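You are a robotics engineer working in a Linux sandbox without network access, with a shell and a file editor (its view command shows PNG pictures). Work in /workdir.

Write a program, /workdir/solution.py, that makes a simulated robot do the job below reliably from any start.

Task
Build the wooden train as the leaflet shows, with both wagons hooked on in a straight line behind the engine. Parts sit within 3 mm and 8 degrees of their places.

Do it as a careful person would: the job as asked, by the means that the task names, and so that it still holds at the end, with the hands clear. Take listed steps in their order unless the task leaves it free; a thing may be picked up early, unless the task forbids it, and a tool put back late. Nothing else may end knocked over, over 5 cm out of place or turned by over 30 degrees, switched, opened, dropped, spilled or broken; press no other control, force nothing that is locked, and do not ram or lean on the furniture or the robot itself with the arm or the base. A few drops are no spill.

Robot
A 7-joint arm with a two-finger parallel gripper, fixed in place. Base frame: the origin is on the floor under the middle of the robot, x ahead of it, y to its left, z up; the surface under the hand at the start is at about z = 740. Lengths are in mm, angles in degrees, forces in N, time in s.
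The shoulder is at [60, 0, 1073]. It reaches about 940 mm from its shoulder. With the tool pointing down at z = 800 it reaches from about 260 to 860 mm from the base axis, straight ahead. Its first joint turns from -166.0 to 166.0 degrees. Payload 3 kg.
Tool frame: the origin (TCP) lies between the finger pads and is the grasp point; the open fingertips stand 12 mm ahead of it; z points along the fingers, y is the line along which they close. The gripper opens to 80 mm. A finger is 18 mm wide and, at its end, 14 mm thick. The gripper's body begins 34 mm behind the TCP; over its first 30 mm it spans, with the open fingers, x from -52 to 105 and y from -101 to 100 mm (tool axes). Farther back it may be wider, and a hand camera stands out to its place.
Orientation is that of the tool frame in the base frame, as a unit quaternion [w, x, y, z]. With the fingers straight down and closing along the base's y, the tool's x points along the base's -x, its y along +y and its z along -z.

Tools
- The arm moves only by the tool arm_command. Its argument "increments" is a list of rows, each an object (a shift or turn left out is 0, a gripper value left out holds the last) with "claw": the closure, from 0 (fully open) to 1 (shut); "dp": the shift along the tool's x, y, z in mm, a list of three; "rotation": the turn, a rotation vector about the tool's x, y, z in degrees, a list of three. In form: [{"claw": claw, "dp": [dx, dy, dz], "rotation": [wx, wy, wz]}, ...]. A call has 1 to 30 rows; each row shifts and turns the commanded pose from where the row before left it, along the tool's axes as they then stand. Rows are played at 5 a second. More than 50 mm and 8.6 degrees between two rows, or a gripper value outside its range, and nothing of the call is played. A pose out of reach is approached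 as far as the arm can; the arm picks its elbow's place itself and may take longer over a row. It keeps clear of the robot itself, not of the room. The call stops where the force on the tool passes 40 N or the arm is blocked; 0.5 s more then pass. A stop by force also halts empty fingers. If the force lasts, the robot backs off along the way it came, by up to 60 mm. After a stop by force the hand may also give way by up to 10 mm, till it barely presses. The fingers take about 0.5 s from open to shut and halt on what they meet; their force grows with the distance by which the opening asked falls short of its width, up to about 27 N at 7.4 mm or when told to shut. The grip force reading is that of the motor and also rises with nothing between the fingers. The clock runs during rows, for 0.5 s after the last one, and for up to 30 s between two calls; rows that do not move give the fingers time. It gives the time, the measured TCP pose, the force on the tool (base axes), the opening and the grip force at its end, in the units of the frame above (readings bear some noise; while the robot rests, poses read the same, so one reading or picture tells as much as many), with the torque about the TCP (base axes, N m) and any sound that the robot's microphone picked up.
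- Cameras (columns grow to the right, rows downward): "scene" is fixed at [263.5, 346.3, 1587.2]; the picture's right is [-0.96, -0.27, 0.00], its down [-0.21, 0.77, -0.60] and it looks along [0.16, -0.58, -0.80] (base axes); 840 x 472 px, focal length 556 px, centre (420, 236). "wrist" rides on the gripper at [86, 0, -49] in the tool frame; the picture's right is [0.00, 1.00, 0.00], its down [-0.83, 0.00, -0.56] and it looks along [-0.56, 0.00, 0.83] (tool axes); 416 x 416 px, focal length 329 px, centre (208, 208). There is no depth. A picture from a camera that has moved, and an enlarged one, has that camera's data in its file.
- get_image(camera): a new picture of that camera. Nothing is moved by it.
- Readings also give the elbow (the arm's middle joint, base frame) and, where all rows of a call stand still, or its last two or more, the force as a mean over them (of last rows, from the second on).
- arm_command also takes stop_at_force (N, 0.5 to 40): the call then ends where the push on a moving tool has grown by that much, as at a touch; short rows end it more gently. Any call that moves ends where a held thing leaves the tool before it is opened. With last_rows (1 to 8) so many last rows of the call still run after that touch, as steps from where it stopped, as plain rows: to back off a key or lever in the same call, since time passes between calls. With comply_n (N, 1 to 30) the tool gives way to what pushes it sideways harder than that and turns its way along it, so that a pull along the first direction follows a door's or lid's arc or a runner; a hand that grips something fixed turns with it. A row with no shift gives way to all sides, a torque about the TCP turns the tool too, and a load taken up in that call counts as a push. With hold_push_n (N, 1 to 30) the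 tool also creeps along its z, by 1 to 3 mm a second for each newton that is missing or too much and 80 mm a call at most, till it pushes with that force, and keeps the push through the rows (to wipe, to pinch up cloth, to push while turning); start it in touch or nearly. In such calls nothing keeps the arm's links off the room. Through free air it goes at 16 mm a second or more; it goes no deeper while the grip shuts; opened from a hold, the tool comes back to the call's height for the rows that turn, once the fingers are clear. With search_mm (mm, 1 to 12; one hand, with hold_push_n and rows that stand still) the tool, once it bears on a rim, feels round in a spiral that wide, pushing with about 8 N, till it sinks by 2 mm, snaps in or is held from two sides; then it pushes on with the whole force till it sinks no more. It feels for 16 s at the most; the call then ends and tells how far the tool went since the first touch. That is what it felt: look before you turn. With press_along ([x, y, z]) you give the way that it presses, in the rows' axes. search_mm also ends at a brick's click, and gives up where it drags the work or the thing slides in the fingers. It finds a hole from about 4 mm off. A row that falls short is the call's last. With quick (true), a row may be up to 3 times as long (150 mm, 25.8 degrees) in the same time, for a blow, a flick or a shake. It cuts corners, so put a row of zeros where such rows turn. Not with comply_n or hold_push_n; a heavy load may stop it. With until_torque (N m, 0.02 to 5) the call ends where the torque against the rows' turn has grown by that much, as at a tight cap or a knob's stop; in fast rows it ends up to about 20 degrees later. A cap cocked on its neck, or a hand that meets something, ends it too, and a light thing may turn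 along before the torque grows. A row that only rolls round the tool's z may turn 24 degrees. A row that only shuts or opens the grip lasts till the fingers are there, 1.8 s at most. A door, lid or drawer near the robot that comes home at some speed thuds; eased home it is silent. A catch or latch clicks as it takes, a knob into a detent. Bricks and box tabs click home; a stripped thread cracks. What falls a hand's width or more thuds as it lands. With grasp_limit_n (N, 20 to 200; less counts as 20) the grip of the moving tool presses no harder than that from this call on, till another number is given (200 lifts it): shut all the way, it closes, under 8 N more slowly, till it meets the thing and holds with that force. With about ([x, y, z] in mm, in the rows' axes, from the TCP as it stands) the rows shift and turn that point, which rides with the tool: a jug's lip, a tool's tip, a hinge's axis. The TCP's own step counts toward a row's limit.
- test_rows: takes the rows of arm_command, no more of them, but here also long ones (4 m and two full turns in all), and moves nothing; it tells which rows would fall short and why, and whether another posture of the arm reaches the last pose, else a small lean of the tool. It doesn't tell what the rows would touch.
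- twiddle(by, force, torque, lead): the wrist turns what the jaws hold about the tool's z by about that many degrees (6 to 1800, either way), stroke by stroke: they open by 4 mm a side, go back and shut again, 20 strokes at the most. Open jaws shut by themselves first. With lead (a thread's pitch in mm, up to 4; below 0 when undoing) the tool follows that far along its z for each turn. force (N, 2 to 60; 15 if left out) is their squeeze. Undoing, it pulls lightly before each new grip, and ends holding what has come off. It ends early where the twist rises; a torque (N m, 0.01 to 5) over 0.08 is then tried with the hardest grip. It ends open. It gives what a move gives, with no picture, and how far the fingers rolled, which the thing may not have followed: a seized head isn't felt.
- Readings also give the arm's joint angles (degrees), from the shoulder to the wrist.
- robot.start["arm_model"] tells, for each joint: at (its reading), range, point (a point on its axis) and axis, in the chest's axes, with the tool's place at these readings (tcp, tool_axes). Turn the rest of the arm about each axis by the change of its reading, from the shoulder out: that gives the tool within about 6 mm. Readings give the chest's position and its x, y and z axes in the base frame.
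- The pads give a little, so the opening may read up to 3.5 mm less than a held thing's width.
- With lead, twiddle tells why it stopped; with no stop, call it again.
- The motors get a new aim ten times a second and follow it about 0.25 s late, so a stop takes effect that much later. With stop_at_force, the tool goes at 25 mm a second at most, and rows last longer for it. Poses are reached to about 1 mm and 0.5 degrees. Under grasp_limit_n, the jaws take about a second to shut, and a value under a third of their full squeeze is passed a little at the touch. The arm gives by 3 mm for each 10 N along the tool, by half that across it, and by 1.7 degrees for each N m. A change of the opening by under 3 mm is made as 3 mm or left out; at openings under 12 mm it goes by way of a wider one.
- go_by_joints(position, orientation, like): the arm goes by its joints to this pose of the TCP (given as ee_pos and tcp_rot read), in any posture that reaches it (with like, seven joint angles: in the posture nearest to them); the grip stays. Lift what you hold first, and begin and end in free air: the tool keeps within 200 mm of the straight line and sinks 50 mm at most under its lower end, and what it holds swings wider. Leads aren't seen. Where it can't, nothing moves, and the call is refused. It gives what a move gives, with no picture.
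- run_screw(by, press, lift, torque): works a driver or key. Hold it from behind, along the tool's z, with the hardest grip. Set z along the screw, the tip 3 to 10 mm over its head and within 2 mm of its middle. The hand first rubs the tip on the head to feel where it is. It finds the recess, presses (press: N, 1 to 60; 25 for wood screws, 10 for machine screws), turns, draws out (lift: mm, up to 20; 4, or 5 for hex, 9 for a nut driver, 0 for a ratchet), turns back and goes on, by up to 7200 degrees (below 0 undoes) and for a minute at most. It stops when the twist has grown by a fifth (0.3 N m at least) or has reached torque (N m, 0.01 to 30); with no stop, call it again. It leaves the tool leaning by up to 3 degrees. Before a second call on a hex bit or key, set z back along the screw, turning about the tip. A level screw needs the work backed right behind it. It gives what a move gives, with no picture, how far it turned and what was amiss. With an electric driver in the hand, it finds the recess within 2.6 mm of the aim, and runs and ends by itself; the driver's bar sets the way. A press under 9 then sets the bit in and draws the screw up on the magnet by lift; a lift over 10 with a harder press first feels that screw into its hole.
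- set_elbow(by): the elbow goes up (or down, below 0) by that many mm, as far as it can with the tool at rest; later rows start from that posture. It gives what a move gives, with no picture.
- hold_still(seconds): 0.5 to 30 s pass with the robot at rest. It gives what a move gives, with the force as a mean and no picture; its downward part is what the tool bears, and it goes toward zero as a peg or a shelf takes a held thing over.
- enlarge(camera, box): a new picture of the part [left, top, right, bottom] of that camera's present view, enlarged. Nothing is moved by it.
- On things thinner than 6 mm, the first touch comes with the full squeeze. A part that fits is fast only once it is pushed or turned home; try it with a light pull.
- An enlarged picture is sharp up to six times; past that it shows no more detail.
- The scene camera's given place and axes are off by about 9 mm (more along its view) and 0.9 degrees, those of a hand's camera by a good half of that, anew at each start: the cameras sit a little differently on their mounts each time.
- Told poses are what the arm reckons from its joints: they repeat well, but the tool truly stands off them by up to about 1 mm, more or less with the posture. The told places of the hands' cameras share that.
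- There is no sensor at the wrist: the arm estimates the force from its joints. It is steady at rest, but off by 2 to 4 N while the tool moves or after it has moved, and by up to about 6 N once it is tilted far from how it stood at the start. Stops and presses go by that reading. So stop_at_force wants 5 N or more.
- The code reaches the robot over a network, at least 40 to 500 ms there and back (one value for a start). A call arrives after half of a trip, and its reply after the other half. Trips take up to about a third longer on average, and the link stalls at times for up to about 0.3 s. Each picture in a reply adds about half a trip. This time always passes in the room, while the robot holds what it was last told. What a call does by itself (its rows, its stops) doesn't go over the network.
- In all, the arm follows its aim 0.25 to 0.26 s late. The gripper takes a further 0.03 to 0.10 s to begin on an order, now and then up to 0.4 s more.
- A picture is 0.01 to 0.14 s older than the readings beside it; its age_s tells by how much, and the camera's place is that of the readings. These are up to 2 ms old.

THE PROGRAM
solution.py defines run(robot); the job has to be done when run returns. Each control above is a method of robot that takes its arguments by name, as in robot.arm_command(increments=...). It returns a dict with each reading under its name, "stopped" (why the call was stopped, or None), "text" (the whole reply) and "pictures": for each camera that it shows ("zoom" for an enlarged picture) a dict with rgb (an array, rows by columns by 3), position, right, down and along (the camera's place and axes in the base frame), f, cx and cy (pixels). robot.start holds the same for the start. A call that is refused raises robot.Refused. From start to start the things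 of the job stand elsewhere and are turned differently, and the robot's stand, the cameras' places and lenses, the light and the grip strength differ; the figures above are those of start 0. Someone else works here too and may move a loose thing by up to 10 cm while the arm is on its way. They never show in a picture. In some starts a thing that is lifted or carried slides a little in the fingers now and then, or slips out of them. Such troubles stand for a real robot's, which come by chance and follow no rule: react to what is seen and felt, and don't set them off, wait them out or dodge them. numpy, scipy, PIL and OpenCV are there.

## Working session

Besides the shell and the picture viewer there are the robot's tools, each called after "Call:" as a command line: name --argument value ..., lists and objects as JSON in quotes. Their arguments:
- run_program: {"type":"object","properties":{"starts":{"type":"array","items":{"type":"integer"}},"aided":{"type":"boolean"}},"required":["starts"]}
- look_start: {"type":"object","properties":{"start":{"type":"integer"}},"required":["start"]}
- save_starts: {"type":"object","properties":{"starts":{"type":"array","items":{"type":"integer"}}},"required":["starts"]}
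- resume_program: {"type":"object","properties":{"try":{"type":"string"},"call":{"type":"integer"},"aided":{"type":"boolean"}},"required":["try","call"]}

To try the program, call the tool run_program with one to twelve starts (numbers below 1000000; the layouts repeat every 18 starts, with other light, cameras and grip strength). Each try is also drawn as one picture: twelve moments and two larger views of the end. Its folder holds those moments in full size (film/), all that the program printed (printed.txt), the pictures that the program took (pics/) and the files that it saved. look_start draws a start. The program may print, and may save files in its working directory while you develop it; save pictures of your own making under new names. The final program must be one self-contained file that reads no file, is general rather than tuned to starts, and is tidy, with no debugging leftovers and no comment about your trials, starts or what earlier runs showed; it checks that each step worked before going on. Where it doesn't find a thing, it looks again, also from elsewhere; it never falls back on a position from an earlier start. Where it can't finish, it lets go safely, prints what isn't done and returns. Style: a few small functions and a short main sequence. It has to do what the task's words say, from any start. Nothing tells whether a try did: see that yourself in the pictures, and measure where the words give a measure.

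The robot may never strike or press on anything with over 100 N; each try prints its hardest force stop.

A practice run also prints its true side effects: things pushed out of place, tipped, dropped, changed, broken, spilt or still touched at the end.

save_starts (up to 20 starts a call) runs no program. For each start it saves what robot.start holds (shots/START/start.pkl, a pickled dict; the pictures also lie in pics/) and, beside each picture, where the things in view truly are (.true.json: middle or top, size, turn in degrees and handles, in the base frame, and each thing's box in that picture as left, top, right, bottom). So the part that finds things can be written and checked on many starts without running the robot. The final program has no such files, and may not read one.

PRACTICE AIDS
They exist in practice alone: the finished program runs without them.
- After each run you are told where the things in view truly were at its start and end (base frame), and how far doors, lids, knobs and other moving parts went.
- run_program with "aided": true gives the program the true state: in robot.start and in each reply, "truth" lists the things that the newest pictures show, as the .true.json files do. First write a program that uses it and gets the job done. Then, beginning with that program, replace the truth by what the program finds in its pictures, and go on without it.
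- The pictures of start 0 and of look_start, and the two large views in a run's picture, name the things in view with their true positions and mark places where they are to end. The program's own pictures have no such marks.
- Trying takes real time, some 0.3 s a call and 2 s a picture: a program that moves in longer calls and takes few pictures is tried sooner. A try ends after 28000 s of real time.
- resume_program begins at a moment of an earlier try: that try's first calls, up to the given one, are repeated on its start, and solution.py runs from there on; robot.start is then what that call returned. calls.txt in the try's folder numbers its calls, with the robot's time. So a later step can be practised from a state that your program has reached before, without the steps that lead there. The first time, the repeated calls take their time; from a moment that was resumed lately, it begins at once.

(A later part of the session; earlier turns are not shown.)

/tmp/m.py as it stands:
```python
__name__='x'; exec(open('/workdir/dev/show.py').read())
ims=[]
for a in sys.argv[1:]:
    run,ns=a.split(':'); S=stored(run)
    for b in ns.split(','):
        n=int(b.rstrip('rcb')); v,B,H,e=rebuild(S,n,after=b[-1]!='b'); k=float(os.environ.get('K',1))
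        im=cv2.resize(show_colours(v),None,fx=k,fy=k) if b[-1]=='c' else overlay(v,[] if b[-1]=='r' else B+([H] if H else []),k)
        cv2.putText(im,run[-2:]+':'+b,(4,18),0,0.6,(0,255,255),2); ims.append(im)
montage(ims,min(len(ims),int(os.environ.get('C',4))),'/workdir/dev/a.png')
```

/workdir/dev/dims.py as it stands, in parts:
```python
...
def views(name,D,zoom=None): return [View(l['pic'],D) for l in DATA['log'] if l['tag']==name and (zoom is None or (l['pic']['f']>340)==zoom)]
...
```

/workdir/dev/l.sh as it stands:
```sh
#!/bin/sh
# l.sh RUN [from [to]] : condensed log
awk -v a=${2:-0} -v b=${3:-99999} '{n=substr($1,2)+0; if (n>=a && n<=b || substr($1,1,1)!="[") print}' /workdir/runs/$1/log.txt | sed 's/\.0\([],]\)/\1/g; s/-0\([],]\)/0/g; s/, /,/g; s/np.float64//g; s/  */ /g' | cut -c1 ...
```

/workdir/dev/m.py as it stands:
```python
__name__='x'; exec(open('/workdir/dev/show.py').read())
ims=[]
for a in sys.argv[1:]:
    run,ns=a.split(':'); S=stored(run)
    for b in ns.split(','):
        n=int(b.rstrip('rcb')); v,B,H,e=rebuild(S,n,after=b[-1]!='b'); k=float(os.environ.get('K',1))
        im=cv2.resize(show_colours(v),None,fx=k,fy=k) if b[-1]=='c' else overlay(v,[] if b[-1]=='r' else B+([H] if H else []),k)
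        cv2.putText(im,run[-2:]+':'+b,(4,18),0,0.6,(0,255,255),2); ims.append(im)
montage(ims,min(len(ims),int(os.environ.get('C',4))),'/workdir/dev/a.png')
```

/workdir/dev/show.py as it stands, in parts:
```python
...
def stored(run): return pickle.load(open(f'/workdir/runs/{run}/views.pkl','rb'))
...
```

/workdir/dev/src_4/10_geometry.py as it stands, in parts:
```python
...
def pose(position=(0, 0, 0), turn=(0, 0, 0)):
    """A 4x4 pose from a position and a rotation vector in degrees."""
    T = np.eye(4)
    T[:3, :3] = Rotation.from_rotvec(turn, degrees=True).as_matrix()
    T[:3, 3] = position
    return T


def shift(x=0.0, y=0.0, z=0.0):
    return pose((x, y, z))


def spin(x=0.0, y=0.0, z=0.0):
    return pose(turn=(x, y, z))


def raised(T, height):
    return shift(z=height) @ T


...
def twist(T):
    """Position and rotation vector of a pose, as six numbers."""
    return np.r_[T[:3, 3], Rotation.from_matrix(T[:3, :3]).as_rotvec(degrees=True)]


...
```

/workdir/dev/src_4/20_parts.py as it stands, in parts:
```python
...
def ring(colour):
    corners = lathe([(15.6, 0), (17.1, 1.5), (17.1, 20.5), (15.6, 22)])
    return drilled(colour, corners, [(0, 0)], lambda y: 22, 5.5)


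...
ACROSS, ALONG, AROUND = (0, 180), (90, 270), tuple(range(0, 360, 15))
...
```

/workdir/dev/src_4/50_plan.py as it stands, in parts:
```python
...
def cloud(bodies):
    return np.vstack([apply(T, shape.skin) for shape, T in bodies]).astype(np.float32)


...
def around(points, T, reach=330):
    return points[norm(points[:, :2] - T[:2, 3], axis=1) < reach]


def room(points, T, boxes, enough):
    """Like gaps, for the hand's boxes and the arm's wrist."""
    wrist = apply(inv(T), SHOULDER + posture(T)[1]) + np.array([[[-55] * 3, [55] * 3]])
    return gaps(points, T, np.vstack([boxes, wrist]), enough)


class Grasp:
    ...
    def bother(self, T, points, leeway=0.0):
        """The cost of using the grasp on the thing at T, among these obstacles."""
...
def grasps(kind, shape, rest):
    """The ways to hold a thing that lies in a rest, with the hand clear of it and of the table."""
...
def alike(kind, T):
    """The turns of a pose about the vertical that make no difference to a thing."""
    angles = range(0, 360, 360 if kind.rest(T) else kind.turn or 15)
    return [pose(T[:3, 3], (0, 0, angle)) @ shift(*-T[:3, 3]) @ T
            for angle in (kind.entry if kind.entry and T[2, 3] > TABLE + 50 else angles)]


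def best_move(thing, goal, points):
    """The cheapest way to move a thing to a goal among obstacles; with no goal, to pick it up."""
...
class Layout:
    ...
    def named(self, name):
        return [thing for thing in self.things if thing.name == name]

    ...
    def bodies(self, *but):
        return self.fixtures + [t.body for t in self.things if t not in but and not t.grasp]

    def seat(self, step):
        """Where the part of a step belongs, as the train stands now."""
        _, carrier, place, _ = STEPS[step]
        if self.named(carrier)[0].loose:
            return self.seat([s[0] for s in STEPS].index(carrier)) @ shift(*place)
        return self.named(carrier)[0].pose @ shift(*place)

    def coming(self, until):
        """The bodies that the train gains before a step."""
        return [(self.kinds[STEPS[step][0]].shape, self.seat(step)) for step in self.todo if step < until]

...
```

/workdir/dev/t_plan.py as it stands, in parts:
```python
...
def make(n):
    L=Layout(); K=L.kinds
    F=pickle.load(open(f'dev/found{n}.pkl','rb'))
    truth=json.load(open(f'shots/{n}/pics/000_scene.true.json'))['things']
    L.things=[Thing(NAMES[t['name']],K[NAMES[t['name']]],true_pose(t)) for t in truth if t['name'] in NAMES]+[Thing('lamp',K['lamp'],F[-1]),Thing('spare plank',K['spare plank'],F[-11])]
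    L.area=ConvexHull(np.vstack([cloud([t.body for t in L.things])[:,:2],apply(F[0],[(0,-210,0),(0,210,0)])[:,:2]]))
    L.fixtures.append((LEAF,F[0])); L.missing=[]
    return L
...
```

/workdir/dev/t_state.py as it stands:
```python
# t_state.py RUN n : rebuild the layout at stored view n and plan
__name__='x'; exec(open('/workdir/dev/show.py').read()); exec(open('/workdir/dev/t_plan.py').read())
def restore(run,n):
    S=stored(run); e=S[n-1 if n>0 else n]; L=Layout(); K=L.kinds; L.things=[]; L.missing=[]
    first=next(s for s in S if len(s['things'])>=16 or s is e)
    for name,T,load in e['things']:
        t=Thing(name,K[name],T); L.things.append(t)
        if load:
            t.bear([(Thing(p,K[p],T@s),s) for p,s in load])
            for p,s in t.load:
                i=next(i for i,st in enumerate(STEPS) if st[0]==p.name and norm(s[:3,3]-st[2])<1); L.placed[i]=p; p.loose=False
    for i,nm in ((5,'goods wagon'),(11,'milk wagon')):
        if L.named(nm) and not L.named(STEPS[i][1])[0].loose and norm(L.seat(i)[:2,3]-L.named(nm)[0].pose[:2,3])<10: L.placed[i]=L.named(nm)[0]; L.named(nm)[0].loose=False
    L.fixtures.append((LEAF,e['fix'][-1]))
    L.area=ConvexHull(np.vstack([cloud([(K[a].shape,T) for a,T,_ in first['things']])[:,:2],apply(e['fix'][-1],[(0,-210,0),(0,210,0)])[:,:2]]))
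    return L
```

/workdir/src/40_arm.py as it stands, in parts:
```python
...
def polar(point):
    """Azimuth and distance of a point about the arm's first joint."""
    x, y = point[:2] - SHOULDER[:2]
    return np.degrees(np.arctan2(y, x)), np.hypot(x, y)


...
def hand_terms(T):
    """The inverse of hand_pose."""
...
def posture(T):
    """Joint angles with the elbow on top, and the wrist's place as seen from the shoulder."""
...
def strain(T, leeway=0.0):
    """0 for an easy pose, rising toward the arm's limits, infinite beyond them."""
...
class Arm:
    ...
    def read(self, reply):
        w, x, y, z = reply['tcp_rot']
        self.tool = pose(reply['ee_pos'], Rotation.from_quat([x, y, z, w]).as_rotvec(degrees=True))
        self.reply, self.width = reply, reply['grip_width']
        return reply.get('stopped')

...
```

```bash
cd /workdir && dev/l.sh 067_start75 836 856 | cut -c1-190; sed -n 845,851p runs/067_start75/calls.txt | cut -c1-250; echo; dev/l.sh 067_start80 855 1100 | grep -vE "locate|hold v|close|travel|jaws| move |descend|find" | cut -c1-130 | head -50
```

```text
[836 t1592] hold v316 [-0.1,0.2,0.5,0,0.1,-0.1] sup 1.00/1.00 n 1 sh 0.48 w 18.9
[836 t1592] lowered True lamp [0.3,-0.3,0 0 0.2,-0.2]
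[837 t1594] jaws 32 31.9 0.0
[838 t1595] move [-0.2,0,-80,0,0 0 err [0.4,0.5,0.1,0 -0.1,0.1] F [0.8,-0.4,0.5] 
[839 t1595] locate lamp v[317] [0.2,0,-0.2,0.1,-0.2,-0.1] sup/ov [(1,0.97)] sh 1.00
[839 t1595] parking lamp 0 [517.9,63.8,740,0,0,-37.1]
[839 t1595] MOVE 15 lamp PARK cost 0 grip [0,0,25] 19 from [8,463,765,-45,0,0 to [8,462,765,-45,0,0
[840 t1611] jaws 32 31.9 0.1
[842 t1614] travel [8,463,853,-45,0,0 err [-0.1,-0.3,0.1,0.1,0 -0.1] j [10.2,9.7,-2.2,144.7,0.6,25.7,44.6]
[843 t1614] locate lamp v[318] [0.3,-0.1,-0.4,0,0 1.3] sup/ov [(1,0.96)] sh 1.00
[844 t1616] close [-0.2,-0.1,55.4,0 0 -1.3] err [-0.1,0,-0.2,0.3,0,0.3]
[845 t1616] locate lamp v[318,319] [0 0,-0.1,0,0,2.1] sup/ov [(1,0.97)] sh 1.00
[846 t1618] close [0,0,0.1,0 0,-2.1] err [0 0,-0.5,0.3,0,0.1]
[847 t1618] locate lamp v[318,320] [0,-0.1,0.3,0,0 1.3] sup/ov [(1,0.97)] sh 1.00
[848 t1621] descend 33.0 fix [0,-0.1,-0.3,0 0 -1.3] err [-0.1,0.3,0,0.3,-0.1,0.1] F [-0.2,-0.4,-0.3]
[849 t1621] STOPPED arm_command stopped in row 1: the force on the tool passed its limit at 152 N (the readings are from after the stop); the commanded pose is now the me
[849 t1622] jaws 0 18.1 29.9
[850 t1624] move [0 0,-45,0,0 0] err [-0.9,0.4,-1.8,0.2,0 0.1] F [0.7,-0.7,-0.9] 
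[851 t1624] hold v321 [0 0,0,0,0 0] sup 0.31/0.12 n 28 sh 0.77 w 20.1
[852 t1625] travel [8,463,826,-45,0 0 err [-1.3,0.9,-1.9,0.2,-0.2,0] j [10.6,13.9,-2.5,144,0.1,22.3,45.3]
[853 t1625] hold v322 [0 0,0,0,0 0] sup 0.22/0.03 n 28 sh 0.65 w 20.1
[853 t1625] strangers [[525,59,750]]
[853 t1625] TROUBLE something is in the way v322 [0.09,0.09] [0.97]
[854 t1628] move [0 -0.2,-50.1,0,0 0 err [-1.3,0.8,-1.7,0.2,-0.2,0] F [1.2,-0.8,0.2] 
[855 t1631] travel [8,423,991,0,-15,0 err [-0.5,1,-1.6,0.1,0.1,0.3] j [13.1,-6.9,-5.1,136.5,-0.7,65.5,1]
[856 t1631] hold v323 [0 0,0,0,0 0] sup 0.23/0.03 n 28 sh 0.65 w 20.1
845 1616.3 s get_image
846 1617.5 s arm_command
847 1617.7 s get_image
848 1621.0 s arm_command
849 1622.0 s arm_command
850 1623.6 s arm_command
851 1623.8 s get_image

[860 t1716] ASTRAY churn [7.3,-3.1,8.4,33.7,3,-166.7]
[860 t1716] inspected 328 churn 0.77,churn 0.74,churn 0.40
[860 t1716] MOVE 14 churn seat cost 24 grip [0,0,32] 26 from [-47,618,809,126,18,-14] to [-47,625,803,131,0,0
[878 t1751] lowered False churn [0.1,-0.1,9.6,-0.1,0,-0.1]
[884 t1759] lowered True churn [-0.1,-0.4,2.4,-0.3,-0.2,-0.2]
[887 t1762] load 339 churn 0.73,churn 0.79,churn 0.51
[894 t1778] ASTRAY churn [-5.7,0.2,6.7,0.2,34.7,-0.1]
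[894 t1778] inspected 342 churn 0.75,churn 0.73,churn 0.47
[894 t1778] MOVE 14 churn seat cost 32 grip [0,0,32] 26 from [-47,628,803,-49,-23,26] to [-46,620,802,-49,0 0]
[909 t1807] lowered True churn [0.8,0,0 0.3,0.1,-0.2]
[912 t1810] load 349 churn 0.69,churn 0.78,churn 0.88
[912 t1810] MOVE 15 lamp seat cost 7 grip [0,0,34] 19 from [-55,384,774,126,0 0] to [-49,646,793,133,0,0
[930 t1840] lowered True lamp [0 -0.1,2,-0.7,-0.2,-0.1]
[933 t1845] load 357 churn 0.63,churn 0.70,churn 0.80,lamp 0.85
[939 t1864] ASTRAY dome [-2.7,-1.3,12.8,13.9,25.5,-1.7]
[939 t1864] inspected 360 boiler 0.79,cab 0.86,roof 0.80,chimne 0.58,dome 0.47
[945 t1886] inspected 363 orange 0.75,white 0.87,yellow 0.89,teal b 0.79,plank 0.81
[952 t1905] inspected 366 churn 0.71,churn 0.73,churn 0.76,lamp 0.78
[952 t1905] MOVE 4 dome seat cost 108 grip [0,0,26] 22 from [-14,457,831,-81,9,27] to [-12,463,822,-80,0,0
[970 t1933] lowered True dome [0.1,0.5,1.4,0 -0.1,-0.3]
[971 t1933] SOUND heard: thud,thud,thud,thud
[982 t1962] ASTRAY chimney False
[982 t1962] ASTRAY dome False
[982 t1962] inspected 377 boiler 0.92,cab 0.74,roof 0.73,chimne 0.07,dome 0.07
```

```bash
cd /workdir && cat dev/t_plan.py | head -40; cat dev/show.py | head -40; K=1 python3 dev/m.py 067_start75:320,321r,322r,165
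```

```text
exec(open('/workdir/dev/load.py').read())
LEAF=leaflet()
def make(n):
    L=Layout(); K=L.kinds
    F=pickle.load(open(f'dev/found{n}.pkl','rb'))
    truth=json.load(open(f'shots/{n}/pics/000_scene.true.json'))['things']
    L.things=[Thing(NAMES[t['name']],K[NAMES[t['name']]],true_pose(t)) for t in truth if t['name'] in NAMES]+[Thing('lamp',K['lamp'],F[-1]),Thing('spare plank',K['spare plank'],F[-11])]
    L.area=ConvexHull(np.vstack([cloud([t.body for t in L.things])[:,:2],apply(F[0],[(0,-210,0),(0,210,0)])[:,:2]]))
    L.fixtures.append((LEAF,F[0])); L.missing=[]
    return L
def lean(T): return np.degrees(np.arccos(np.clip(-T[2,2],-1,1)))
def play(L,until=16,verbose=False):
    out=[]
    try:
      for it in range(30 if not verbose else 6):
        if not L.todo or L.todo[0]>=until: break
        m,final=L.next_move(); t=m.thing; a,b=lean(m.start@m.grasp.tool),lean(m.goal@m.grasp.tool)
        if not final: out.append(f'{"PARK" if m.grasp.width else "PUSH"} {t.name} {m.cost:.0f} t{a:.0f}/{b:.0f} r{t.kind.rest(m.goal)} l{180-lean(m.goal):.0f}')
        elif m.cost>35 or max(a,b)>1 or verbose: out.append(f'{t.name} {m.cost:.0f} t{a:.0f}/{b:.0f}')
        t.pose=t.kind.grounded(m.goal)
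        if final:
            c=L.named(STEPS[L.todo[0]][1])[0]; L.attach(L.todo[0],t,c)
    except Trouble as e: out.append(f'TROUBLE {e}')
    return out
if __name__=='__main__':
  for n in map(int,sys.argv[1:]):
    t0=time.time(); L=make(n); out=play(L)
    print(n,len(L.placed),' | '.join(out),f'{time.time()-t0:.0f}s',flush=True)
# show.py RUN n1 n2 ... : overlays of stored views (model as it was at the NEXT stored view)
exec(open('/workdir/dev/load.py').read())
K=catalogue(); LEAF=leaflet()
def stored(run): return pickle.load(open(f'/workdir/runs/{run}/views.pkl','rb'))
def rebuild(S,n,after=True):
    e=S[n-1]; nx=S[min(n,len(S)-1)] if after else e
    v=View(dict(e['cam'],rgb=cv2.imdecode(e['rgb'],-1)),nx['D'],tint=nx['tint']); v.tool=v.told@inv(e['mount']); v.cover=[(hand_shape(round(e['width'])),v.tool)]
    B=[]
    for name,T,load in nx['things']:
        if name==e['held'] and (name!='churn' or norm(T[:3,3]-v.tool[:3,3])<120): continue
        B+=[(K[name].shape,T)]+[(K[p].shape,T@s) for p,s in load]
    H=(K[e['held']].shape,v.tool@(nx['hold'] if nx['held']==e['held'] else e['hold'])) if e['held'] else None
    return v,B,H,e
if __name__=='__main__' and len(sys.argv)>2:
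    S=stored(sys.argv[1]); ims=[]; k=float(os.environ.get('K',1))
    for a in sys.argv[2:]:
        n=int(a.rstrip('rc')); v,B,H,e=rebuild(S,n)
        im=cv2.resize(show_colours(v),None,fx=k,fy=k) if a[-1]=='c' else overlay(v,[] if a[-1]=='r' else B+([H] if H else []),k)
        cv2.putText(im,a,(4,18),0,0.6,(0,255,255),2); ims.append(im)
    montage(ims,min(len(ims),int(os.environ.get('C',4))),'/workdir/dev/a.png')
```

View /workdir/dev/a.png

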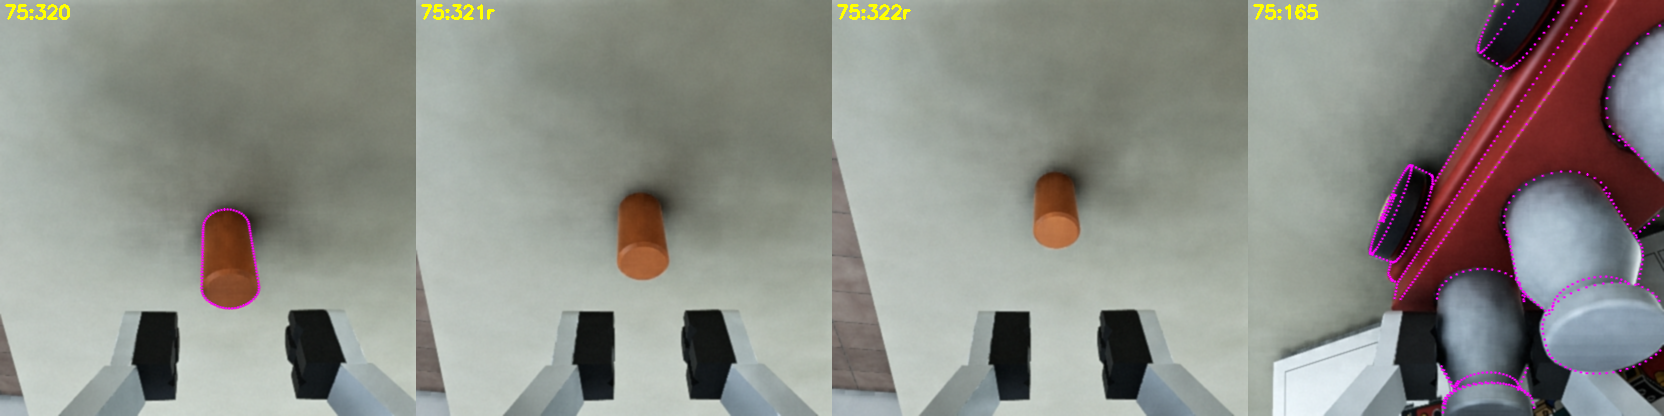

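View /workdir/runs/067_start75/film.png

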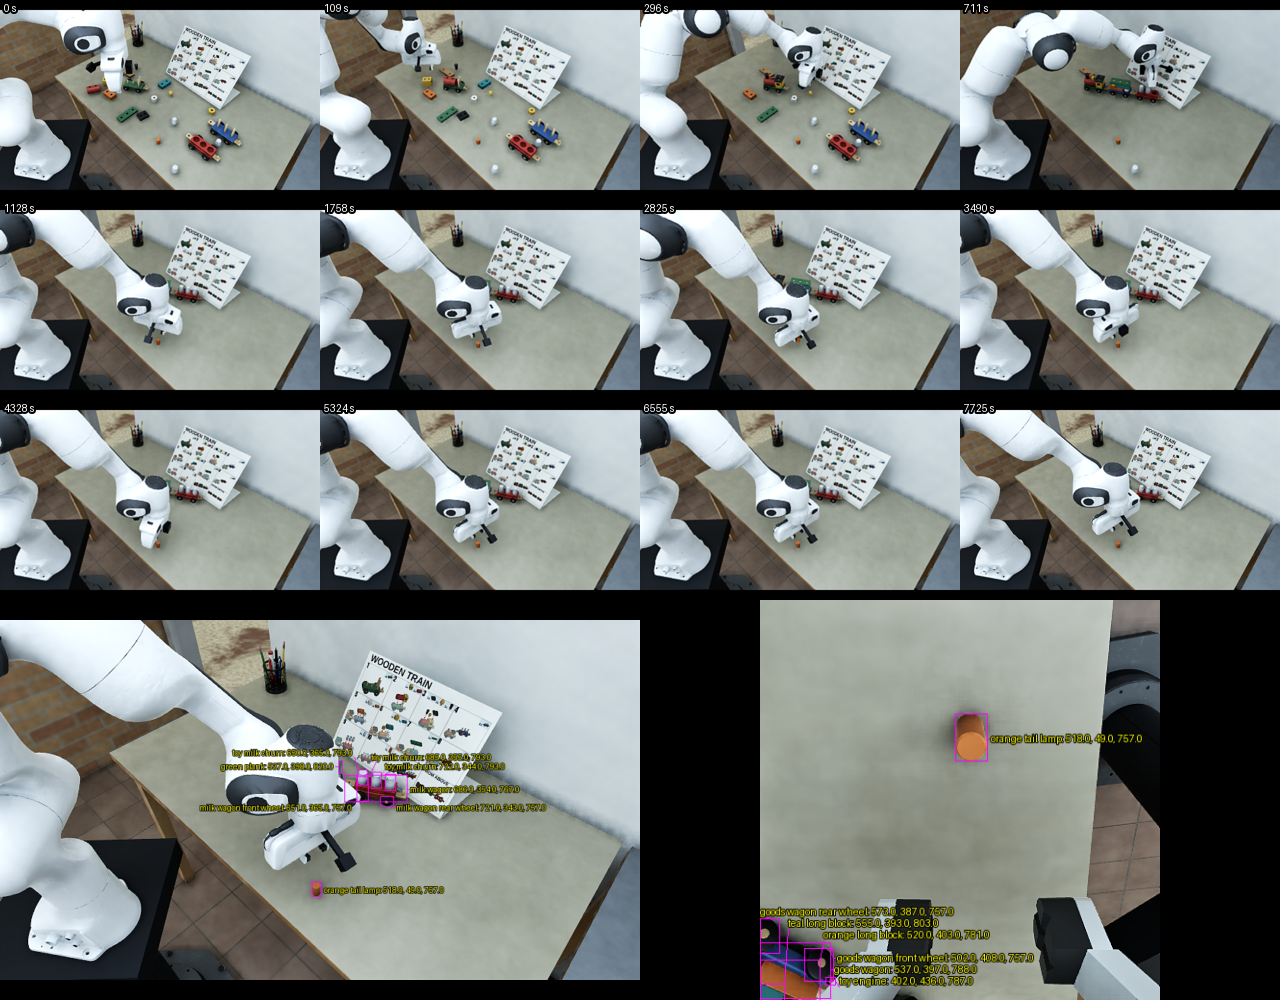

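```bash
cd /workdir && grep -l "passed its limit" runs/*/log.txt; grep -h "passed its limit" runs/*/log.txt | cut -c1-110; grep -h "jaws 0 " runs/*/log.txt | wc -l; cat > dev/t_lamp.py <<'E'
exec(open('/workdir/dev/t_state.py').read())
L=restore('067_start75',170); print(L.todo); goal=L.seat(15); print(twist(goal).round(1), polar(goal[:3,3]), 'in leaflet frame',twist(inv(L.fixtures[-1][1])@goal).round(1))
lamp=L.named('lamp')[0]; pts=around(cloud(L.bodies(lamp)),goal); rows=[]
for g in grasps(lamp.kind,lamp.shape,0):
    for T in alike(lamp.kind,goal):
        tool=T@g.tool; s=max(strain(tool),strain(raised(tool,60)))
        fr=room(pts,tool,g.boxes,12); rows.append((np.isfinite(s),round(fr.min(),1),int(fr.argmin()),round(s),hand_terms(tool).round().tolist(),round(norm(posture(tool)[1]))) if np.isfinite(s) else (False,round(fr.min(),1),int(fr.argmin()),-1,hand_terms(tool).round().tolist(),round(norm(posture(tool)[1]))))
for r in sorted([r for r in rows if r[0]],reverse=True)[:6]: print(r)
for r in sorted([r for r in rows if not r[0] and r[1]>2],key=lambda r:r[-1])[:6]: print(r)
E
timeout 300 python3 dev/t_lamp.py | sed 's/np.float64//g; s/np.True_/T/'
```

```text
runs/054_start9/log.txt
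runs/056_start16/log.txt
runs/056_start9/log.txt
runs/057_start16/log.txt
runs/057_start8/log.txt
runs/067_start75/log.txt
[567 t789] STOPPED arm_command stopped in row 1: the force on the tool passed its limit at 40 N (the readings 
[402 t680] STOPPED arm_command stopped in row 1: the force on the tool passed its limit at 45 N (the readings 
[264 t517] STOPPED arm_command stopped in row 1: the force on the tool passed its limit at 40 N (the readings 
[1028 t1323] STOPPED arm_command stopped in row 1: the force on the tool passed its limit at 52 N (the reading
[368 t638] STOPPED arm_command stopped in row 6: the force on the tool passed its limit at 40 N (the readings 
[368 t640] TROUBLE the arm stopped: stopped in row 6: the force on the tool passed its limit at 40 N (the read
[849 t1621] STOPPED arm_command stopped in row 1: the force on the tool passed its limit at 152 N (the reading
988
[15]
[758.9 332.  759.7   0.   -0.  -16.7] ((25.4100831020621), (773.7084508382142)) in leaflet frame [-20.9 -95.5  19.7   0.   -0.  -57.1]
(T, (0.4), 2, 0, [25.0, 774.0, 794.0, -12.0, 12.0, -2.0], 652)
(T, (-0.3), 7, 0, [25.0, 774.0, 794.0, 153.0, 11.0, -5.0], 656)
(T, (-0.3), 2, 5, [25.0, 774.0, 790.0, -12.0, 0.0, 0.0], 690)
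(T, (-0.3), 2, 5, [25.0, 774.0, 785.0, -12.0, 0.0, 0.0], 690)
(T, (-0.3), 2, 4, [25.0, 774.0, 794.0, -12.0, 0.0, 0.0], 689)
(T, (-0.3), 2, 0, [25.0, 774.0, 790.0, -12.0, 12.0, -2.0], 653)
```

```bash
cd /workdir && cat > dev/t_lane.py <<'E'
exec(open('/workdir/dev/t_state.py').read())
import glob
for n in range(18):
    out=[]
    for m in (n,n+18,n+36):
        tr=json.load(open(f'shots/{m}/pics/000_scene.true.json'))['things']
        far=max(((polar(np.array(t['centre']))[1],t['name']) for t in tr if t['name'] in NAMES))
        out.append(f'{far[0]:.0f} {NAMES[far[1]]}')
    gap=''
    if os.path.exists(f'dev/found{n}.pkl'):
        L=make(n); gap=round(cKDTree(cloud(L.fixtures)).query(cloud(L.coming(16)))[0].min()),round(polar(L.seat(15)[:3,3])[1])
    print(n,out,gap)
L=restore('067_start76',-1); ring=L.named('white ring')[0]; print(twist(ring.pose).round(1),polar(ring.pose[:3,3]))
pts=around(cloud(L.bodies(ring)),ring.pose); rows=[]
for g in grasps(ring.kind,ring.shape,0):
    for a in AROUND:
        tool=ring.pose@spin(z=a)@g.tool; rows.append((round(max(norm(posture(tool)[1]),norm(posture(raised(tool,60))[1])),1),hand_terms(tool).round().tolist(),posture(tool)[0].round().tolist(),strain(tool),room(pts,tool,g.boxes,12).min().round(1)))
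for r in sorted(rows)[:5]: print(r)
print(best_move(ring,None,pts).cost, best_move(ring,L.seat(7),cloud(L.bodies(ring))).cost)
E
timeout 500 python3 dev/t_lane.py | sed 's/np.float64//g; s/np.True_/T/'
```

```text
0 ['828 goods wagon', '828 goods wagon', '828 goods wagon'] (126, 569)
1 ['816 goods wagon', '816 goods wagon', '816 goods wagon'] (89, 754)
2 ['820 goods wagon', '820 goods wagon', '820 goods wagon'] (146, 646)
3 ['775 yellow ring', '775 yellow ring', '775 yellow ring'] (19, 766)
4 ['885 white ring', '885 white ring', '885 white ring'] (156, 722)
5 ['724 goods wagon', '724 goods wagon', '724 goods wagon'] (107, 614)
6 ['859 boiler', '860 boiler', '860 boiler'] (49, 709)
7 ['867 goods wagon', '867 goods wagon', '867 goods wagon'] (24, 783)
8 ['698 goods wagon', '698 goods wagon', '698 goods wagon'] 
9 ['783 goods wagon', '783 goods wagon', '783 goods wagon'] (169, 602)
10 ['820 goods wagon', '820 goods wagon', '820 goods wagon'] (94, 737)
11 ['824 goods wagon', '824 goods wagon', '825 goods wagon'] (154, 726)
12 ['837 cab', '837 cab', '837 cab'] (199, 553)
13 ['823 goods wagon', '823 goods wagon', '823 goods wagon'] 
14 ['750 yellow ring', '750 yellow ring', '750 yellow ring'] 
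15 ['717 goods wagon', '717 goods wagon', '717 goods wagon'] 
16 ['819 goods wagon', '819 goods wagon', '819 goods wagon'] 
17 ['869 goods wagon', '869 goods wagon', '869 goods wagon'] 
[ 750.7 -560.   740.     0.    -0.    -1.4] ((-39.03294756922961), (889.1395973956751))
((707.9), [-39.0, 881.0, 771.0, 173.0, 53.0, -7.0], [-41.0, 84.0, 0.0, 47.0, -30.0, 5.0, -147.0], (22.944371496220015), (-11.4))
((708.1), [-39.0, 881.0, 771.0, 188.0, 53.0, 7.0], [-37.0, 84.0, 0.0, 47.0, 31.0, 5.0, -215.0], inf, (-3.5))
((709.6), [-39.0, 881.0, 766.0, 173.0, 53.0, -7.0], [-41.0, 85.0, 0.0, 45.0, -29.0, 5.0, -148.0], (24.555167722286114), (-11.0))
((709.7), [-39.0, 881.0, 766.0, 188.0, 53.0, 7.0], [-37.0, 85.0, 0.0, 45.0, 31.0, 5.0, -214.0], inf, (-7.4))
((710.9), [-39.0, 881.0, 762.0, 173.0, 53.0, -7.0], [-41.0, 86.0, 0.0, 43.0, -28.0, 5.0, -148.0], (25.873047480698233), (-11.4))
inf inf
```

```bash
cd /workdir && cat > dev/t_ring.py <<'E'
exec(open('/workdir/dev/t_state.py').read())
L=restore('067_start76',-1); ring=L.named('white ring')[0]
print([(t.name,*t.pose[:2,3].round().astype(int).tolist()) for t in L.things if norm(t.pose[:2,3]-ring.pose[:2,3])<330], twist(L.fixtures[-1][1]).round())
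for P in (ring.pose,shift(748,-556,740)):
  pts=around(cloud(L.bodies(ring)),P); rows=[]
  for g in grasps(ring.kind,ring.shape,0):
    for a in AROUND:
        tool=P@spin(z=a)@g.tool; fr=room(pts,tool,g.boxes,12)
        rows.append((round(max(norm(posture(tool)[1]),norm(posture(raised(tool,60))[1])),1),hand_terms(tool).round().tolist(),strain(tool).round(),fr.min().round(1),int(fr.argmin())))
  for r in sorted(rows)[:30:2]: print(r)
  print()
E
sed -i 's/strain(tool).round()/np.round(strain(tool))/' dev/t_ring.py; timeout 500 python3 dev/t_ring.py | sed 's/np.float64//g; s/np.True_/T/'; python3 dev/t_plan.py 4
```

```text
[('milk wagon', 482, -576), ('white ring', 751, -560), ('yellow ring', 652, -263), ('churn', 449, -443)] [ 743. -276.  740.    0.    0.    0.]
((707.9), [-39.0, 881.0, 771.0, 173.0, 53.0, -7.0], (23.0), (-11.4), 4)
((709.6), [-39.0, 881.0, 766.0, 173.0, 53.0, -7.0], (25.0), (-11.0), 4)
((710.9), [-39.0, 881.0, 762.0, 173.0, 53.0, -7.0], (26.0), (-11.4), 4)
((712.6), [-39.0, 882.0, 772.0, 173.0, 45.0, -6.0], (28.0), (-12.0), 4)
((714.2), [-39.0, 882.0, 767.0, 173.0, 45.0, -6.0], (29.0), (-10.6), 4)
((714.8), [-39.0, 882.0, 763.0, 173.0, 45.0, -6.0], (30.0), (-12.0), 4)
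((716.1), [-39.0, 883.0, 772.0, 157.0, 42.0, -17.0], (34.0), (-21.0), 5)
((717.1), [-39.0, 883.0, 767.0, 157.0, 42.0, -17.0], (35.0), (-22.6), 5)
((717.9), [-39.0, 883.0, 763.0, 157.0, 42.0, -17.0], (35.0), (-23.5), 5)
((719.5), [-39.0, 883.0, 771.0, 142.0, 42.0, -32.0], (inf), (-32.0), 5)
((720.9), [-39.0, 883.0, 766.0, 142.0, 42.0, -32.0], (inf), (-31.6), 5)
((721.5), [-39.0, 887.0, 768.0, 173.0, 35.0, -4.0], (inf), (-12.0), 4)
((722.1), [-39.0, 883.0, 762.0, 142.0, 42.0, -32.0], (inf), (-30.5), 5)
((722.8), [-39.0, 887.0, 763.0, 173.0, 35.0, -4.0], (inf), (-12.6), 5)
((723.6), [-39.0, 884.0, 772.0, 142.0, 36.0, -27.0], (inf), (-30.6), 5)

((704.4), [-39.0, 877.0, 771.0, 174.0, 53.0, -6.0], (22.0), (-11.2), 4)
((705.5), [-39.0, 878.0, 772.0, 174.0, 45.0, -5.0], (21.0), (-11.4), 4)
((706.3), [-39.0, 877.0, 766.0, 189.0, 52.0, 8.0], (inf), (-2.7), 10)
((707.5), [-39.0, 877.0, 762.0, 189.0, 52.0, 8.0], (inf), (-6.5), 10)
((708.2), [-39.0, 878.0, 763.0, 174.0, 45.0, -5.0], (23.0), (-11.6), 4)
((713.6), [-39.0, 878.0, 772.0, 159.0, 42.0, -16.0], (34.0), (-16.8), 5)
((714.6), [-39.0, 878.0, 767.0, 159.0, 42.0, -16.0], (35.0), (-19.0), 5)
((714.9), [-39.0, 878.0, 767.0, 204.0, 41.0, 18.0], (42.0), (12.0), 0)
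((715.7), [-39.0, 878.0, 763.0, 204.0, 41.0, 18.0], (42.0), (12.0), 0)
((716.9), [-39.0, 883.0, 768.0, 174.0, 35.0, -4.0], (32.0), (-11.2), 4)
((717.4), [-39.0, 883.0, 768.0, 189.0, 35.0, 5.0], (39.0), (-6.8), 4)
((718.3), [-39.0, 878.0, 766.0, 144.0, 43.0, -31.0], (inf), (-30.9), 5)
((718.9), [-39.0, 878.0, 771.0, 219.0, 41.0, 34.0], (inf), (12.0), 0)
((719.1), [-39.0, 879.0, 767.0, 144.0, 36.0, -27.0], (inf), (-30.5), 5)
((719.3), [-39.0, 878.0, 762.0, 219.0, 41.0, 34.0], (inf), (12.0), 0)

4 16 dome 35 t0/0 | PARK orange block 3 t0/0 r0 l0 | PARK teal block 7 t0/0 r0 l0 | PARK churn 0 t0/0 r0 l0 | white ring 97 t45/45 | plank 36 t12/12 9s
```

View /workdir/shots/4/pics/000_scene.png

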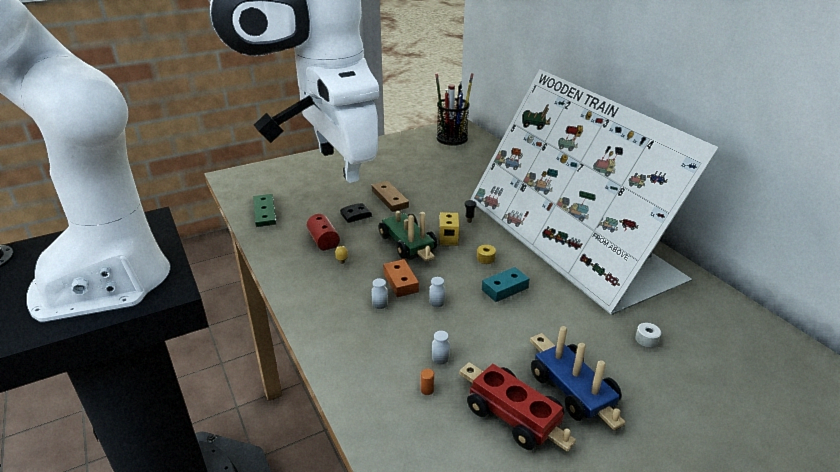

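```bash
cd /workdir && cat > dev/t_ring.py <<'E'
exec(open('/workdir/dev/t_state.py').read())
L=restore('067_start76',-1); ring=L.named('white ring')[0]
print(twist(pickle.load(open('dev/found4.pkl','rb'))[0]).round(1),twist(L.fixtures[-1][1]).round(1),twist(stored('059_start58')[-1]['fix'][-1]).round(1),[twist(T).round(1) for n,T,_ in stored('059_start58')[-1]['things'] if n=='white ring'])
print([ (j['range']) for j in pickle.load(open('shots/4/start.pkl','rb'))['arm_model']['joints']] if 'joints' in pickle.load(open('shots/4/start.pkl','rb'))['arm_model'] else pickle.load(open('shots/4/start.pkl','rb'))['arm_model'])
for P in (shift(*ring.pose[:3,3]),shift(748,-556,740)):
  pts=around(cloud(L.bodies(ring)),P); rows=[]
  for g in grasps(ring.kind,ring.shape,0):
    for a in range(0,360,3):
        tool=P@spin(z=a)@g.tool; fr=room(pts,tool,g.boxes,12)
        if fr.min()>2 and norm(posture(tool)[1])<722: rows.append((round(norm(posture(tool)[1]),1),hand_terms(tool).round().tolist(),posture(tool)[0][3:].round().tolist(),np.round(g.bother(P@spin(z=a),pts)),fr.min().round(1),int(fr.argmin())))
  print(len(rows))
  for r in sorted(rows)[:24:2]: print(r)
E
timeout 500 python3 dev/t_ring.py | sed 's/np.float64//g; s/np.True_/T/; s/\.0\([],]\)/\1/g'
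```

```text
[ 7.411e+02 -2.817e+02  7.400e+02  0.000e+00 -0.000e+00  7.000e-01] [ 7.431e+02 -2.757e+02  7.400e+02  0.000e+00  0.000e+00  2.000e-01] [ 7.424e+02 -2.755e+02  7.400e+02  0.000e+00  0.000e+00  6.000e-01] [array([ 7.51e+02, -5.58e+02,  7.40e+02, -0.00e+00, -0.00e+00,  7.00e-01])]
{'at': [16.8, -31.15, -53.72, 148.47, -30.49, 55.26, -14.12], 'range': [[-164, 164], [-99, 99], [-164, 164], [6, 174], [-164, 164], [-33, 179], [-209, 119]], 'point': [[60, 0, 0], [60, 0, 0], [-96.5, -47.2, 270.4], [-37.3, -98.8, 295.7], [298.1, -225.9, 135.5], [298.1, -225.9, 135.5], [383.5, -247.3, 28.5]], 'axis': [[0, 0, 1], [-0.289, 0.9573, 0], [-0.4952, -0.1495, 0.8558], [0.4894, 0.7659, 0.417], [0.7975, -0.1996, -0.5694], [0.2427, 0.9701, -0.0001], [0.0006, -0.0002, -1]], 'slides': [False, False, False, False, False, False, False], 'tcp': [383.5, -247.3, -71.5], 'tool_axes': [[-1, -0.0012, -0.0006], [-0.0012, 1, -0.0002], [0.0006, -0.0002, -1]]}
35
((713.4), [-39, 881, 771, 192, 52, 11], [44, 61, 7, 114], (inf), (4.2), 4)
((715.4), [-39, 882, 772, 195, 43, 12], [45, 49, 14, 122], (inf), (4.8), 4)
((715.9), [-39, 883, 772, 201, 42, 16], [42, 51, 19, 115], (inf), (12.0), 0)
((716.5), [-39, 882, 767, 198, 43, 14], [42, 49, 16, 119], (inf), (6.7), 4)
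((716.9), [-39, 883, 767, 201, 42, 16], [41, 50, 19, 116], (inf), (10.5), 4)
((717.4), [-39, 883, 772, 207, 40, 21], [38, 51, 25, 111], (inf), (12.0), 0)
((717.6), [-39, 883, 763, 201, 42, 16], [39, 50, 20, 117], (inf), (9.3), 4)
((718.4), [-39, 883, 767, 207, 40, 21], [36, 50, 26, 112], (inf), (12.0), 0)
((718.8), [-39, 882, 771, 210, 46, 27], [41, 74, 26, 87], (inf), (12.0), 0)
((719.1), [-39, 883, 763, 207, 40, 21], [34, 50, 26, 113], (inf), (12.0), 0)
((719.6), [-39, 883, 763, 210, 39, 23], [27, 47, 31, 114], (inf), (12.0), 0)
((719.6), [-39, 883, 767, 210, 39, 23], [33, 50, 29, 111], (inf), (12.0), 0)
50
((708.9), [-39, 877, 771, 192, 52, 11], [48, 60, 8, 114], (inf), (7.3), 4)
((711.4), [-39, 877, 762, 192, 52, 11], [45, 60, 7, 115], (inf), (3.8), 4)
((713.8), [-39, 878, 772, 204, 41, 18], [45, 55, 21, 109], (41.0), (12.0), 0)
((714.5), [-39, 878, 772, 207, 40, 21], [43, 55, 24, 107], (41.0), (12.0), 0)
((714.7), [-39, 878, 772, 195, 43, 12], [49, 56, 12, 114], (inf), (7.7), 4)
((714.9), [-39, 878, 767, 204, 41, 18], [44, 55, 21, 109], (42.0), (12.0), 0)
((715.5), [-39, 878, 767, 207, 40, 21], [42, 54, 24, 108], (42.0), (12.0), 0)
((715.6), [-39, 878, 772, 192, 44, 9], [50, 55, 10, 117], (inf), (3.9), 4)
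((715.7), [-39, 878, 763, 198, 43, 14], [46, 55, 15, 114], (inf), (8.3), 4)
((716.3), [-39, 878, 763, 195, 43, 12], [47, 55, 13, 116], (inf), (4.6), 4)
((716.3), [-39, 878, 771, 213, 44, 29], [43, 74, 28, 85], (48.0), (12.0), 0)
((716.4), [-39, 878, 767, 192, 44, 9], [49, 54, 10, 118], (inf), (2.1), 4)
```

```bash
cd /workdir && cat > dev/pops.py <<'E'
import pickle,sys,re,glob
for r in sys.argv[1:]:
    S=pickle.load(open(f'{r}/views.pkl','rb')); log=open(f'{r}/log.txt').read().split('\n')
    moves=[(int(m[1]),m[2]) for l in log for m in [re.match(r'\[(\d+) t\d+\] (MOVE \d+ \S+ \S+|NUDGE \S+ \S+)',l)] if m]
    last={}; out=[]
    for e in S:
        for name,short,z in (('black chimney','chimney',818),('yellow steam dome','dome',813)):
            t=next((t for t in e['truth'] or [] if t['name']==name),None)
            if not t: continue
            st='in' if abs(t['centre'][2]-z)<2.6 and t['tilt']<12 else 'out'
            if short in last and last[short][0]=='in' and st=='out' and not (e['held']==short and t['tilt']<12):
                mv=[m for c,m in moves if c<e['call']]; c0=last[short][1]
                d=((t['centre'][0]-last[short][2][0])**2+(t['centre'][1]-last[short][2][1])**2)**.5
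                out.append(f"{short}@{c0}-{e['call']} d{d:.0f} z{t['centre'][2]:.0f} [{mv[-1][5:]}]")
            last[short]=(st,e['call'],t['centre'])
    print(r[5:],sum('chimney seat' in m for c,m in moves),sum('dome seat' in m for c,m in moves),'; '.join(out))
E
python3 dev/pops.py runs/067_*; dev/l.sh 067_start73 150 235 | grep -vE "locate|hold v|close|travel|find" | cut -c1-150 | tail -32
```

```text
067_start72 2 3 chimney@240-244 d99 z750 [4 dome seat]; dome@240-244 d290 z751 [4 dome seat]
067_start73 3 3 chimney@158-160 d11 z833 [5 goods wagon]; dome@158-160 d9 z820 [5 goods wagon]; chimney@373-375 d188 z764 [6 orange block]; dome@377-379 d17 z821 [6 orange block]
067_start74 1 1 
067_start75 2 1 
067_start76 1 1 
067_start80 1 2 dome@726-728 d6 z824 [11 milk wagon]; chimney@970-974 d141 z750 [4 dome seat]; dome@970-974 d1379 z11 [4 dome seat]
067_start81 1 2 
067_start82 1 1 
[151 t264] descend 49.0 fix [0.4,0,-0.3,0 0 0 err [-0.9,-0.4,0.8,0,-0.1,-0.2] F [-0.1,0.4,0.5]
[152 t265] jaws 0 9.7 29.7
[153 t267] move [-9.4,0,-44,0,0 0] err [-0.4,-0.2,0.4,0,-0.1,-0.2] F [-0.7,0.3,-2] 
[156 t271] strangers [[864,-943,750]]
[159 t276] descend 24.5 TOUCH 6.7 fix [-0.1,0,0 0.1,0.2,-0.1] err [-2.6,-0.4,-6.3,-0.7,0.4,0.1] F [0.1,0.2,0.8]
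[160 t276] lowered True goods wagon [-0.5,0.5,2.5,-0.1,1.8,-0.1]
[161 t276] SOUND heard: thud
[161 t279] jaws 23 22.7 0.0
[162 t280] move [-14.3,0.4,-68,0,0 0] err [0.2,-0.5,0.8,-0.1,0.1,0] F [0,1.1,-0.5] 
[163 t280] LOST goods wagon
[163 t280] TROUBLE the goods wagon is not where it was v66 [0.13,0.18] [0.53,0.44]
[164 t282] jaws 80 79.6 0.1
[183 t329] ASTRAY chimney False
[183 t329] ASTRAY dome False
[183 t329] inspected 75 boiler 0.89,cab 0.83,roof 0.87,chimne 0.11,dome 0.11
[184 t340] jaws 80 79.6 0.0
[226 t415] parking orange block 0 [448.6,158.3,740,0 0 -157.8]
[226 t415] parking orange block 0 [448.6,158.3,740,0 0 -157.8]
[226 t415] MOVE 3 orange block PARK cost 0 grip [0,0,16] 40 from [-3,610,756,-7,0,0 to [22,420,756,0,0,0
[227 t418] jaws 53 52.6 0.0
[232 t427] descend 30.0 fix [0,0,-0.1,0 -0.1,-0.1] err [-0.4,-0.2,-1,-0.2,0,0.2] F [0.4,0.6,0.9]
[233 t428] jaws 0 39.2 30.3
[234 t429] move [0 0,-45,0,0 0 err [0.6,0.2,-0.9,-0.1,0,0.2] F [-0.2,-0.5,0.2] 
```

```bash
cd /workdir && cat > dev/tr.py <<'E'
import pickle,sys
S=pickle.load(open(f'/workdir/runs/{sys.argv[1]}/views.pkl','rb')); a,b=int(sys.argv[2]),int(sys.argv[3])
for e in S:
    if a<=e['call']<=b: print(e['n'],e['call'],e['held'],'; '.join(f"{t['name'].split()[-1] if 'wagon' not in t['name'] else t['name'][:5]} {[round(c) for c in t['centre']]} t{t['tilt']} y{t.get('turn',t.get('yaw',0)):.0f}".replace(', ',',') for t in e['truth'] if any(k in t['name'] for k in sys.argv[4:]) and 'wheel' not in t['name']))
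E
python3 dev/tr.py 067_start73 152 164 engine goods chimney dome; dev/l.sh 067_start73 153 161 | cut -c1-150;  python3 dev/tr.py 067_start73 362 380 engine goods chimney dome orange; dev/l.sh 067_start73 366 381 | grep -v "close\|travel" | cut -c1-150; K=1 python3 dev/m.py 067_start73:63,64,65,66r
```

```text
62 154 goods wagon engine [564,-134,787] t0 y-80; chimney [554,-85,818] t8 y56; dome [561,-118,813] t8 y23; goods [677,-534,834] t0 y-110
63 156 goods wagon engine [564,-134,787] t0 y-80; chimney [554,-85,818] t8 y56; dome [561,-118,813] t8 y23; goods [587,-273,917] t0 y-80
64 158 goods wagon engine [564,-134,787] t0 y-80; chimney [554,-85,818] t8 y56; dome [561,-118,813] t8 y23; goods [587,-273,808] t0 y-80
65 160 goods wagon engine [565,-136,792] t13 y-80; chimney [556,-96,833] t15 y53; dome [562,-127,820] t15 y21; goods [588,-273,790] t3 y-80
66 163 None engine [564,-133,787] t0 y-80; chimney [596,-50,750] t83 y58; dome [542,246,751] t90 y4; goods [588,-276,793] t7 y-80
[153 t267] move [-9.4,0,-44,0,0 0] err [-0.4,-0.2,0.4,0,-0.1,-0.2] F [-0.7,0.3,-2] 
[154 t267] hold v62 [-0.4,0,-0.5,-0.1,0 -0.1] sup 0.73/0.73 n 1 sh 0.74 w 9.7
[155 t271] travel [-27,594,929,-8,12,-1] err [-0.4,-0.5,0.6,-0.1,-0.1,0.2] j [-19.9,14.5,-7.3,126.4,1,27.1,7.7]
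[156 t271] hold v63 [-0.4,0.1,-0.6,-0.1,0 -0.1] sup 0.70/0.70 n 1 sh 0.74 w 9.7
[156 t271] strangers [[864,-943,750]]
[157 t274] close [23.1,-0.8,107.5,-0.1,0,0 err [-0.4,-0.4,1,0.1,-0.2,0.2]
[158 t274] hold v64 [-0.3,0.3,-0.6,0.1,-0.1,-0.2] sup 0.72/0.72 n 1 sh 0.74 w 9.7
[159 t276] descend 24.5 TOUCH 6.7 fix [-0.1,0,0 0.1,0.2,-0.1] err [-2.6,-0.4,-6.3,-0.7,0.4,0.1] F [0.1,0.2,0.8]
[160 t276] hold v65 [-1.3,0.1,-1,-0.2,0.9,-0.3] sup 0.68/0.68 n 28 sh 0.74 w 9.7
[160 t276] lowered True goods wagon [-0.5,0.5,2.5,-0.1,1.8,-0.1]
[161 t276] SOUND heard: thud
[161 t279] jaws 23 22.7 0.0
146 362 None engine [564,-134,787] t0 y-80; chimney [558,-84,818] t8 y65; dome [561,-118,813] t5 y-55; goods [588,-277,793] t7 y-80; block [450,158,751] t0 y22
147 365 None engine [564,-134,787] t0 y-80; chimney [558,-84,818] t8 y65; dome [561,-118,813] t5 y-55; goods [588,-277,793] t7 y-80; block [450,158,751] t0 y22
148 367 None engine [564,-134,787] t0 y-80; chimney [558,-84,818] t8 y65; dome [561,-118,813] t5 y-55; goods [588,-277,793] t7 y-80; block [450,158,751] t0 y22
149 371 orange block engine [564,-134,787] t0 y-80; chimney [558,-84,818] t8 y65; dome [561,-118,813] t5 y-55; goods [588,-277,793] t7 y-80; block [450,159,796] t0 y22
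150 373 orange block engine [564,-134,787] t0 y-80; chimney [558,-84,818] t8 y65; dome [561,-118,813] t5 y-55; goods [588,-277,793] t7 y-80; block [587,-256,908] t0 y97
151 375 orange block engine [564,-134,787] t0 y-80; chimney [509,-266,764] t102 y-39; dome [561,-117,813] t8 y-55; goods [588,-277,793] t7 y-80; block [586,-256,845] t0 y99
152 377 orange block engine [564,-136,789] t4 y-80; chimney [525,-250,750] t83 y-47; dome [561,-120,815] t9 y-55; goods [588,-278,792] t6 y-80; block [585,-255,843] t0 y100
153 379 orange block engine [566,-145,792] t14 y-80; chimney [525,-250,750] t83 y-47; dome [563,-137,821] t17 y-69; goods [589,-282,790] t2 y-80; block [584,-257,839] t0 y100
[367 t647] locate orange block v[147,148] [-0.1,-0.1,0 0 0,0] sup/ov [(1,0.93)] sh 1.00
[368 t650] descend 21.0 fix [-0.1,0.1,0,0 0 0 err [-0.8,-0.1,-0.3,0.1,0.1,-0.2] F [-0.5,0.1,-0.5]
[369 t651] jaws 0 39.2 29.3
[370 t653] move [0 0,-45,0 0,0] err [-0.4,0 -0.4,0 0.2,-0.2] F [-1.2,0.6,-1.7] 
[371 t653] hold v149 [-0.2,-0.3,-0.6,-0.1,0.2,0.2] sup 0.89/0.89 n 1 sh 0.85 w 39.2
[373 t658] hold v150 [-0.2,-0.4,-0.6,-0.2,0.3,0.2] sup 0.86/0.86 n 1 sh 0.85 w 39.2
[373 t658] locate goods wagon v[150] [-1,-1.5,0.4,0 0,1.5] sup/ov [(0.47,0.84),(0.42,0.82)] sh 0.80
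[374 t658] SOUND heard: thud
[375 t660] hold v151 [-0.2,-0.4,-0.3,-0.1,0.7,-0.1] sup 0.94/0.94 n 1 sh 0.85 w 39.2
[375 t660] locate goods wagon v[150,151] [0,-0.6,0.4,0 0,0.7] sup/ov [(0.59,0.88),(0.46,0.84)] sh 0.79
[377 t662] hold v152 [-0.2,-0.4,-0.3,-0.3,0.9,0 sup 0.91/0.91 n 1 sh 0.85 w 39.2
[377 t662] locate goods wagon v[150,152] [1.5,-0.3,0 0 -0.1,-0.2] sup/ov [(0.48,0.88),(0.43,0.86)] sh 0.79
[378 t664] descend 65 TOUCH 60.6 fix [1.4,0.2,0.1,0.1,0.3,0.3] err [0.9,-0.5,-60.6,0,0.2,-0.3] F [-0.5,1.6,1]
[379 t664] hold v153 [-0.3,-0.5,-0.2,-0.3,1.3,0] sup 0.92/0.92 n 1 sh 0.84 w 39.2
[379 t664] lowered False orange block [-0.1,-0.2,56.9,0,0.2,0.3]
[380 t664] SOUND heard: thud
[380 t666] move [0.4,-0.1,-22.3,0,0 0] err [-0.3,-0.1,0.4,0,0.3,-0.3] F [0.9,-0.2,-1.3] 
[381 t666] hold v154 [-0.4,-0.3,-0.2,0,1.3,-0.2] sup 0.98/0.98 n 1 sh 0.84 w 39.2
[381 t666] locate goods wagon v[154] [6.5,-0.2,-0.4,0.1,0.1,0.1] sup/ov [(0.87,0.9),(0.52,0.86)] sh 0.60
```

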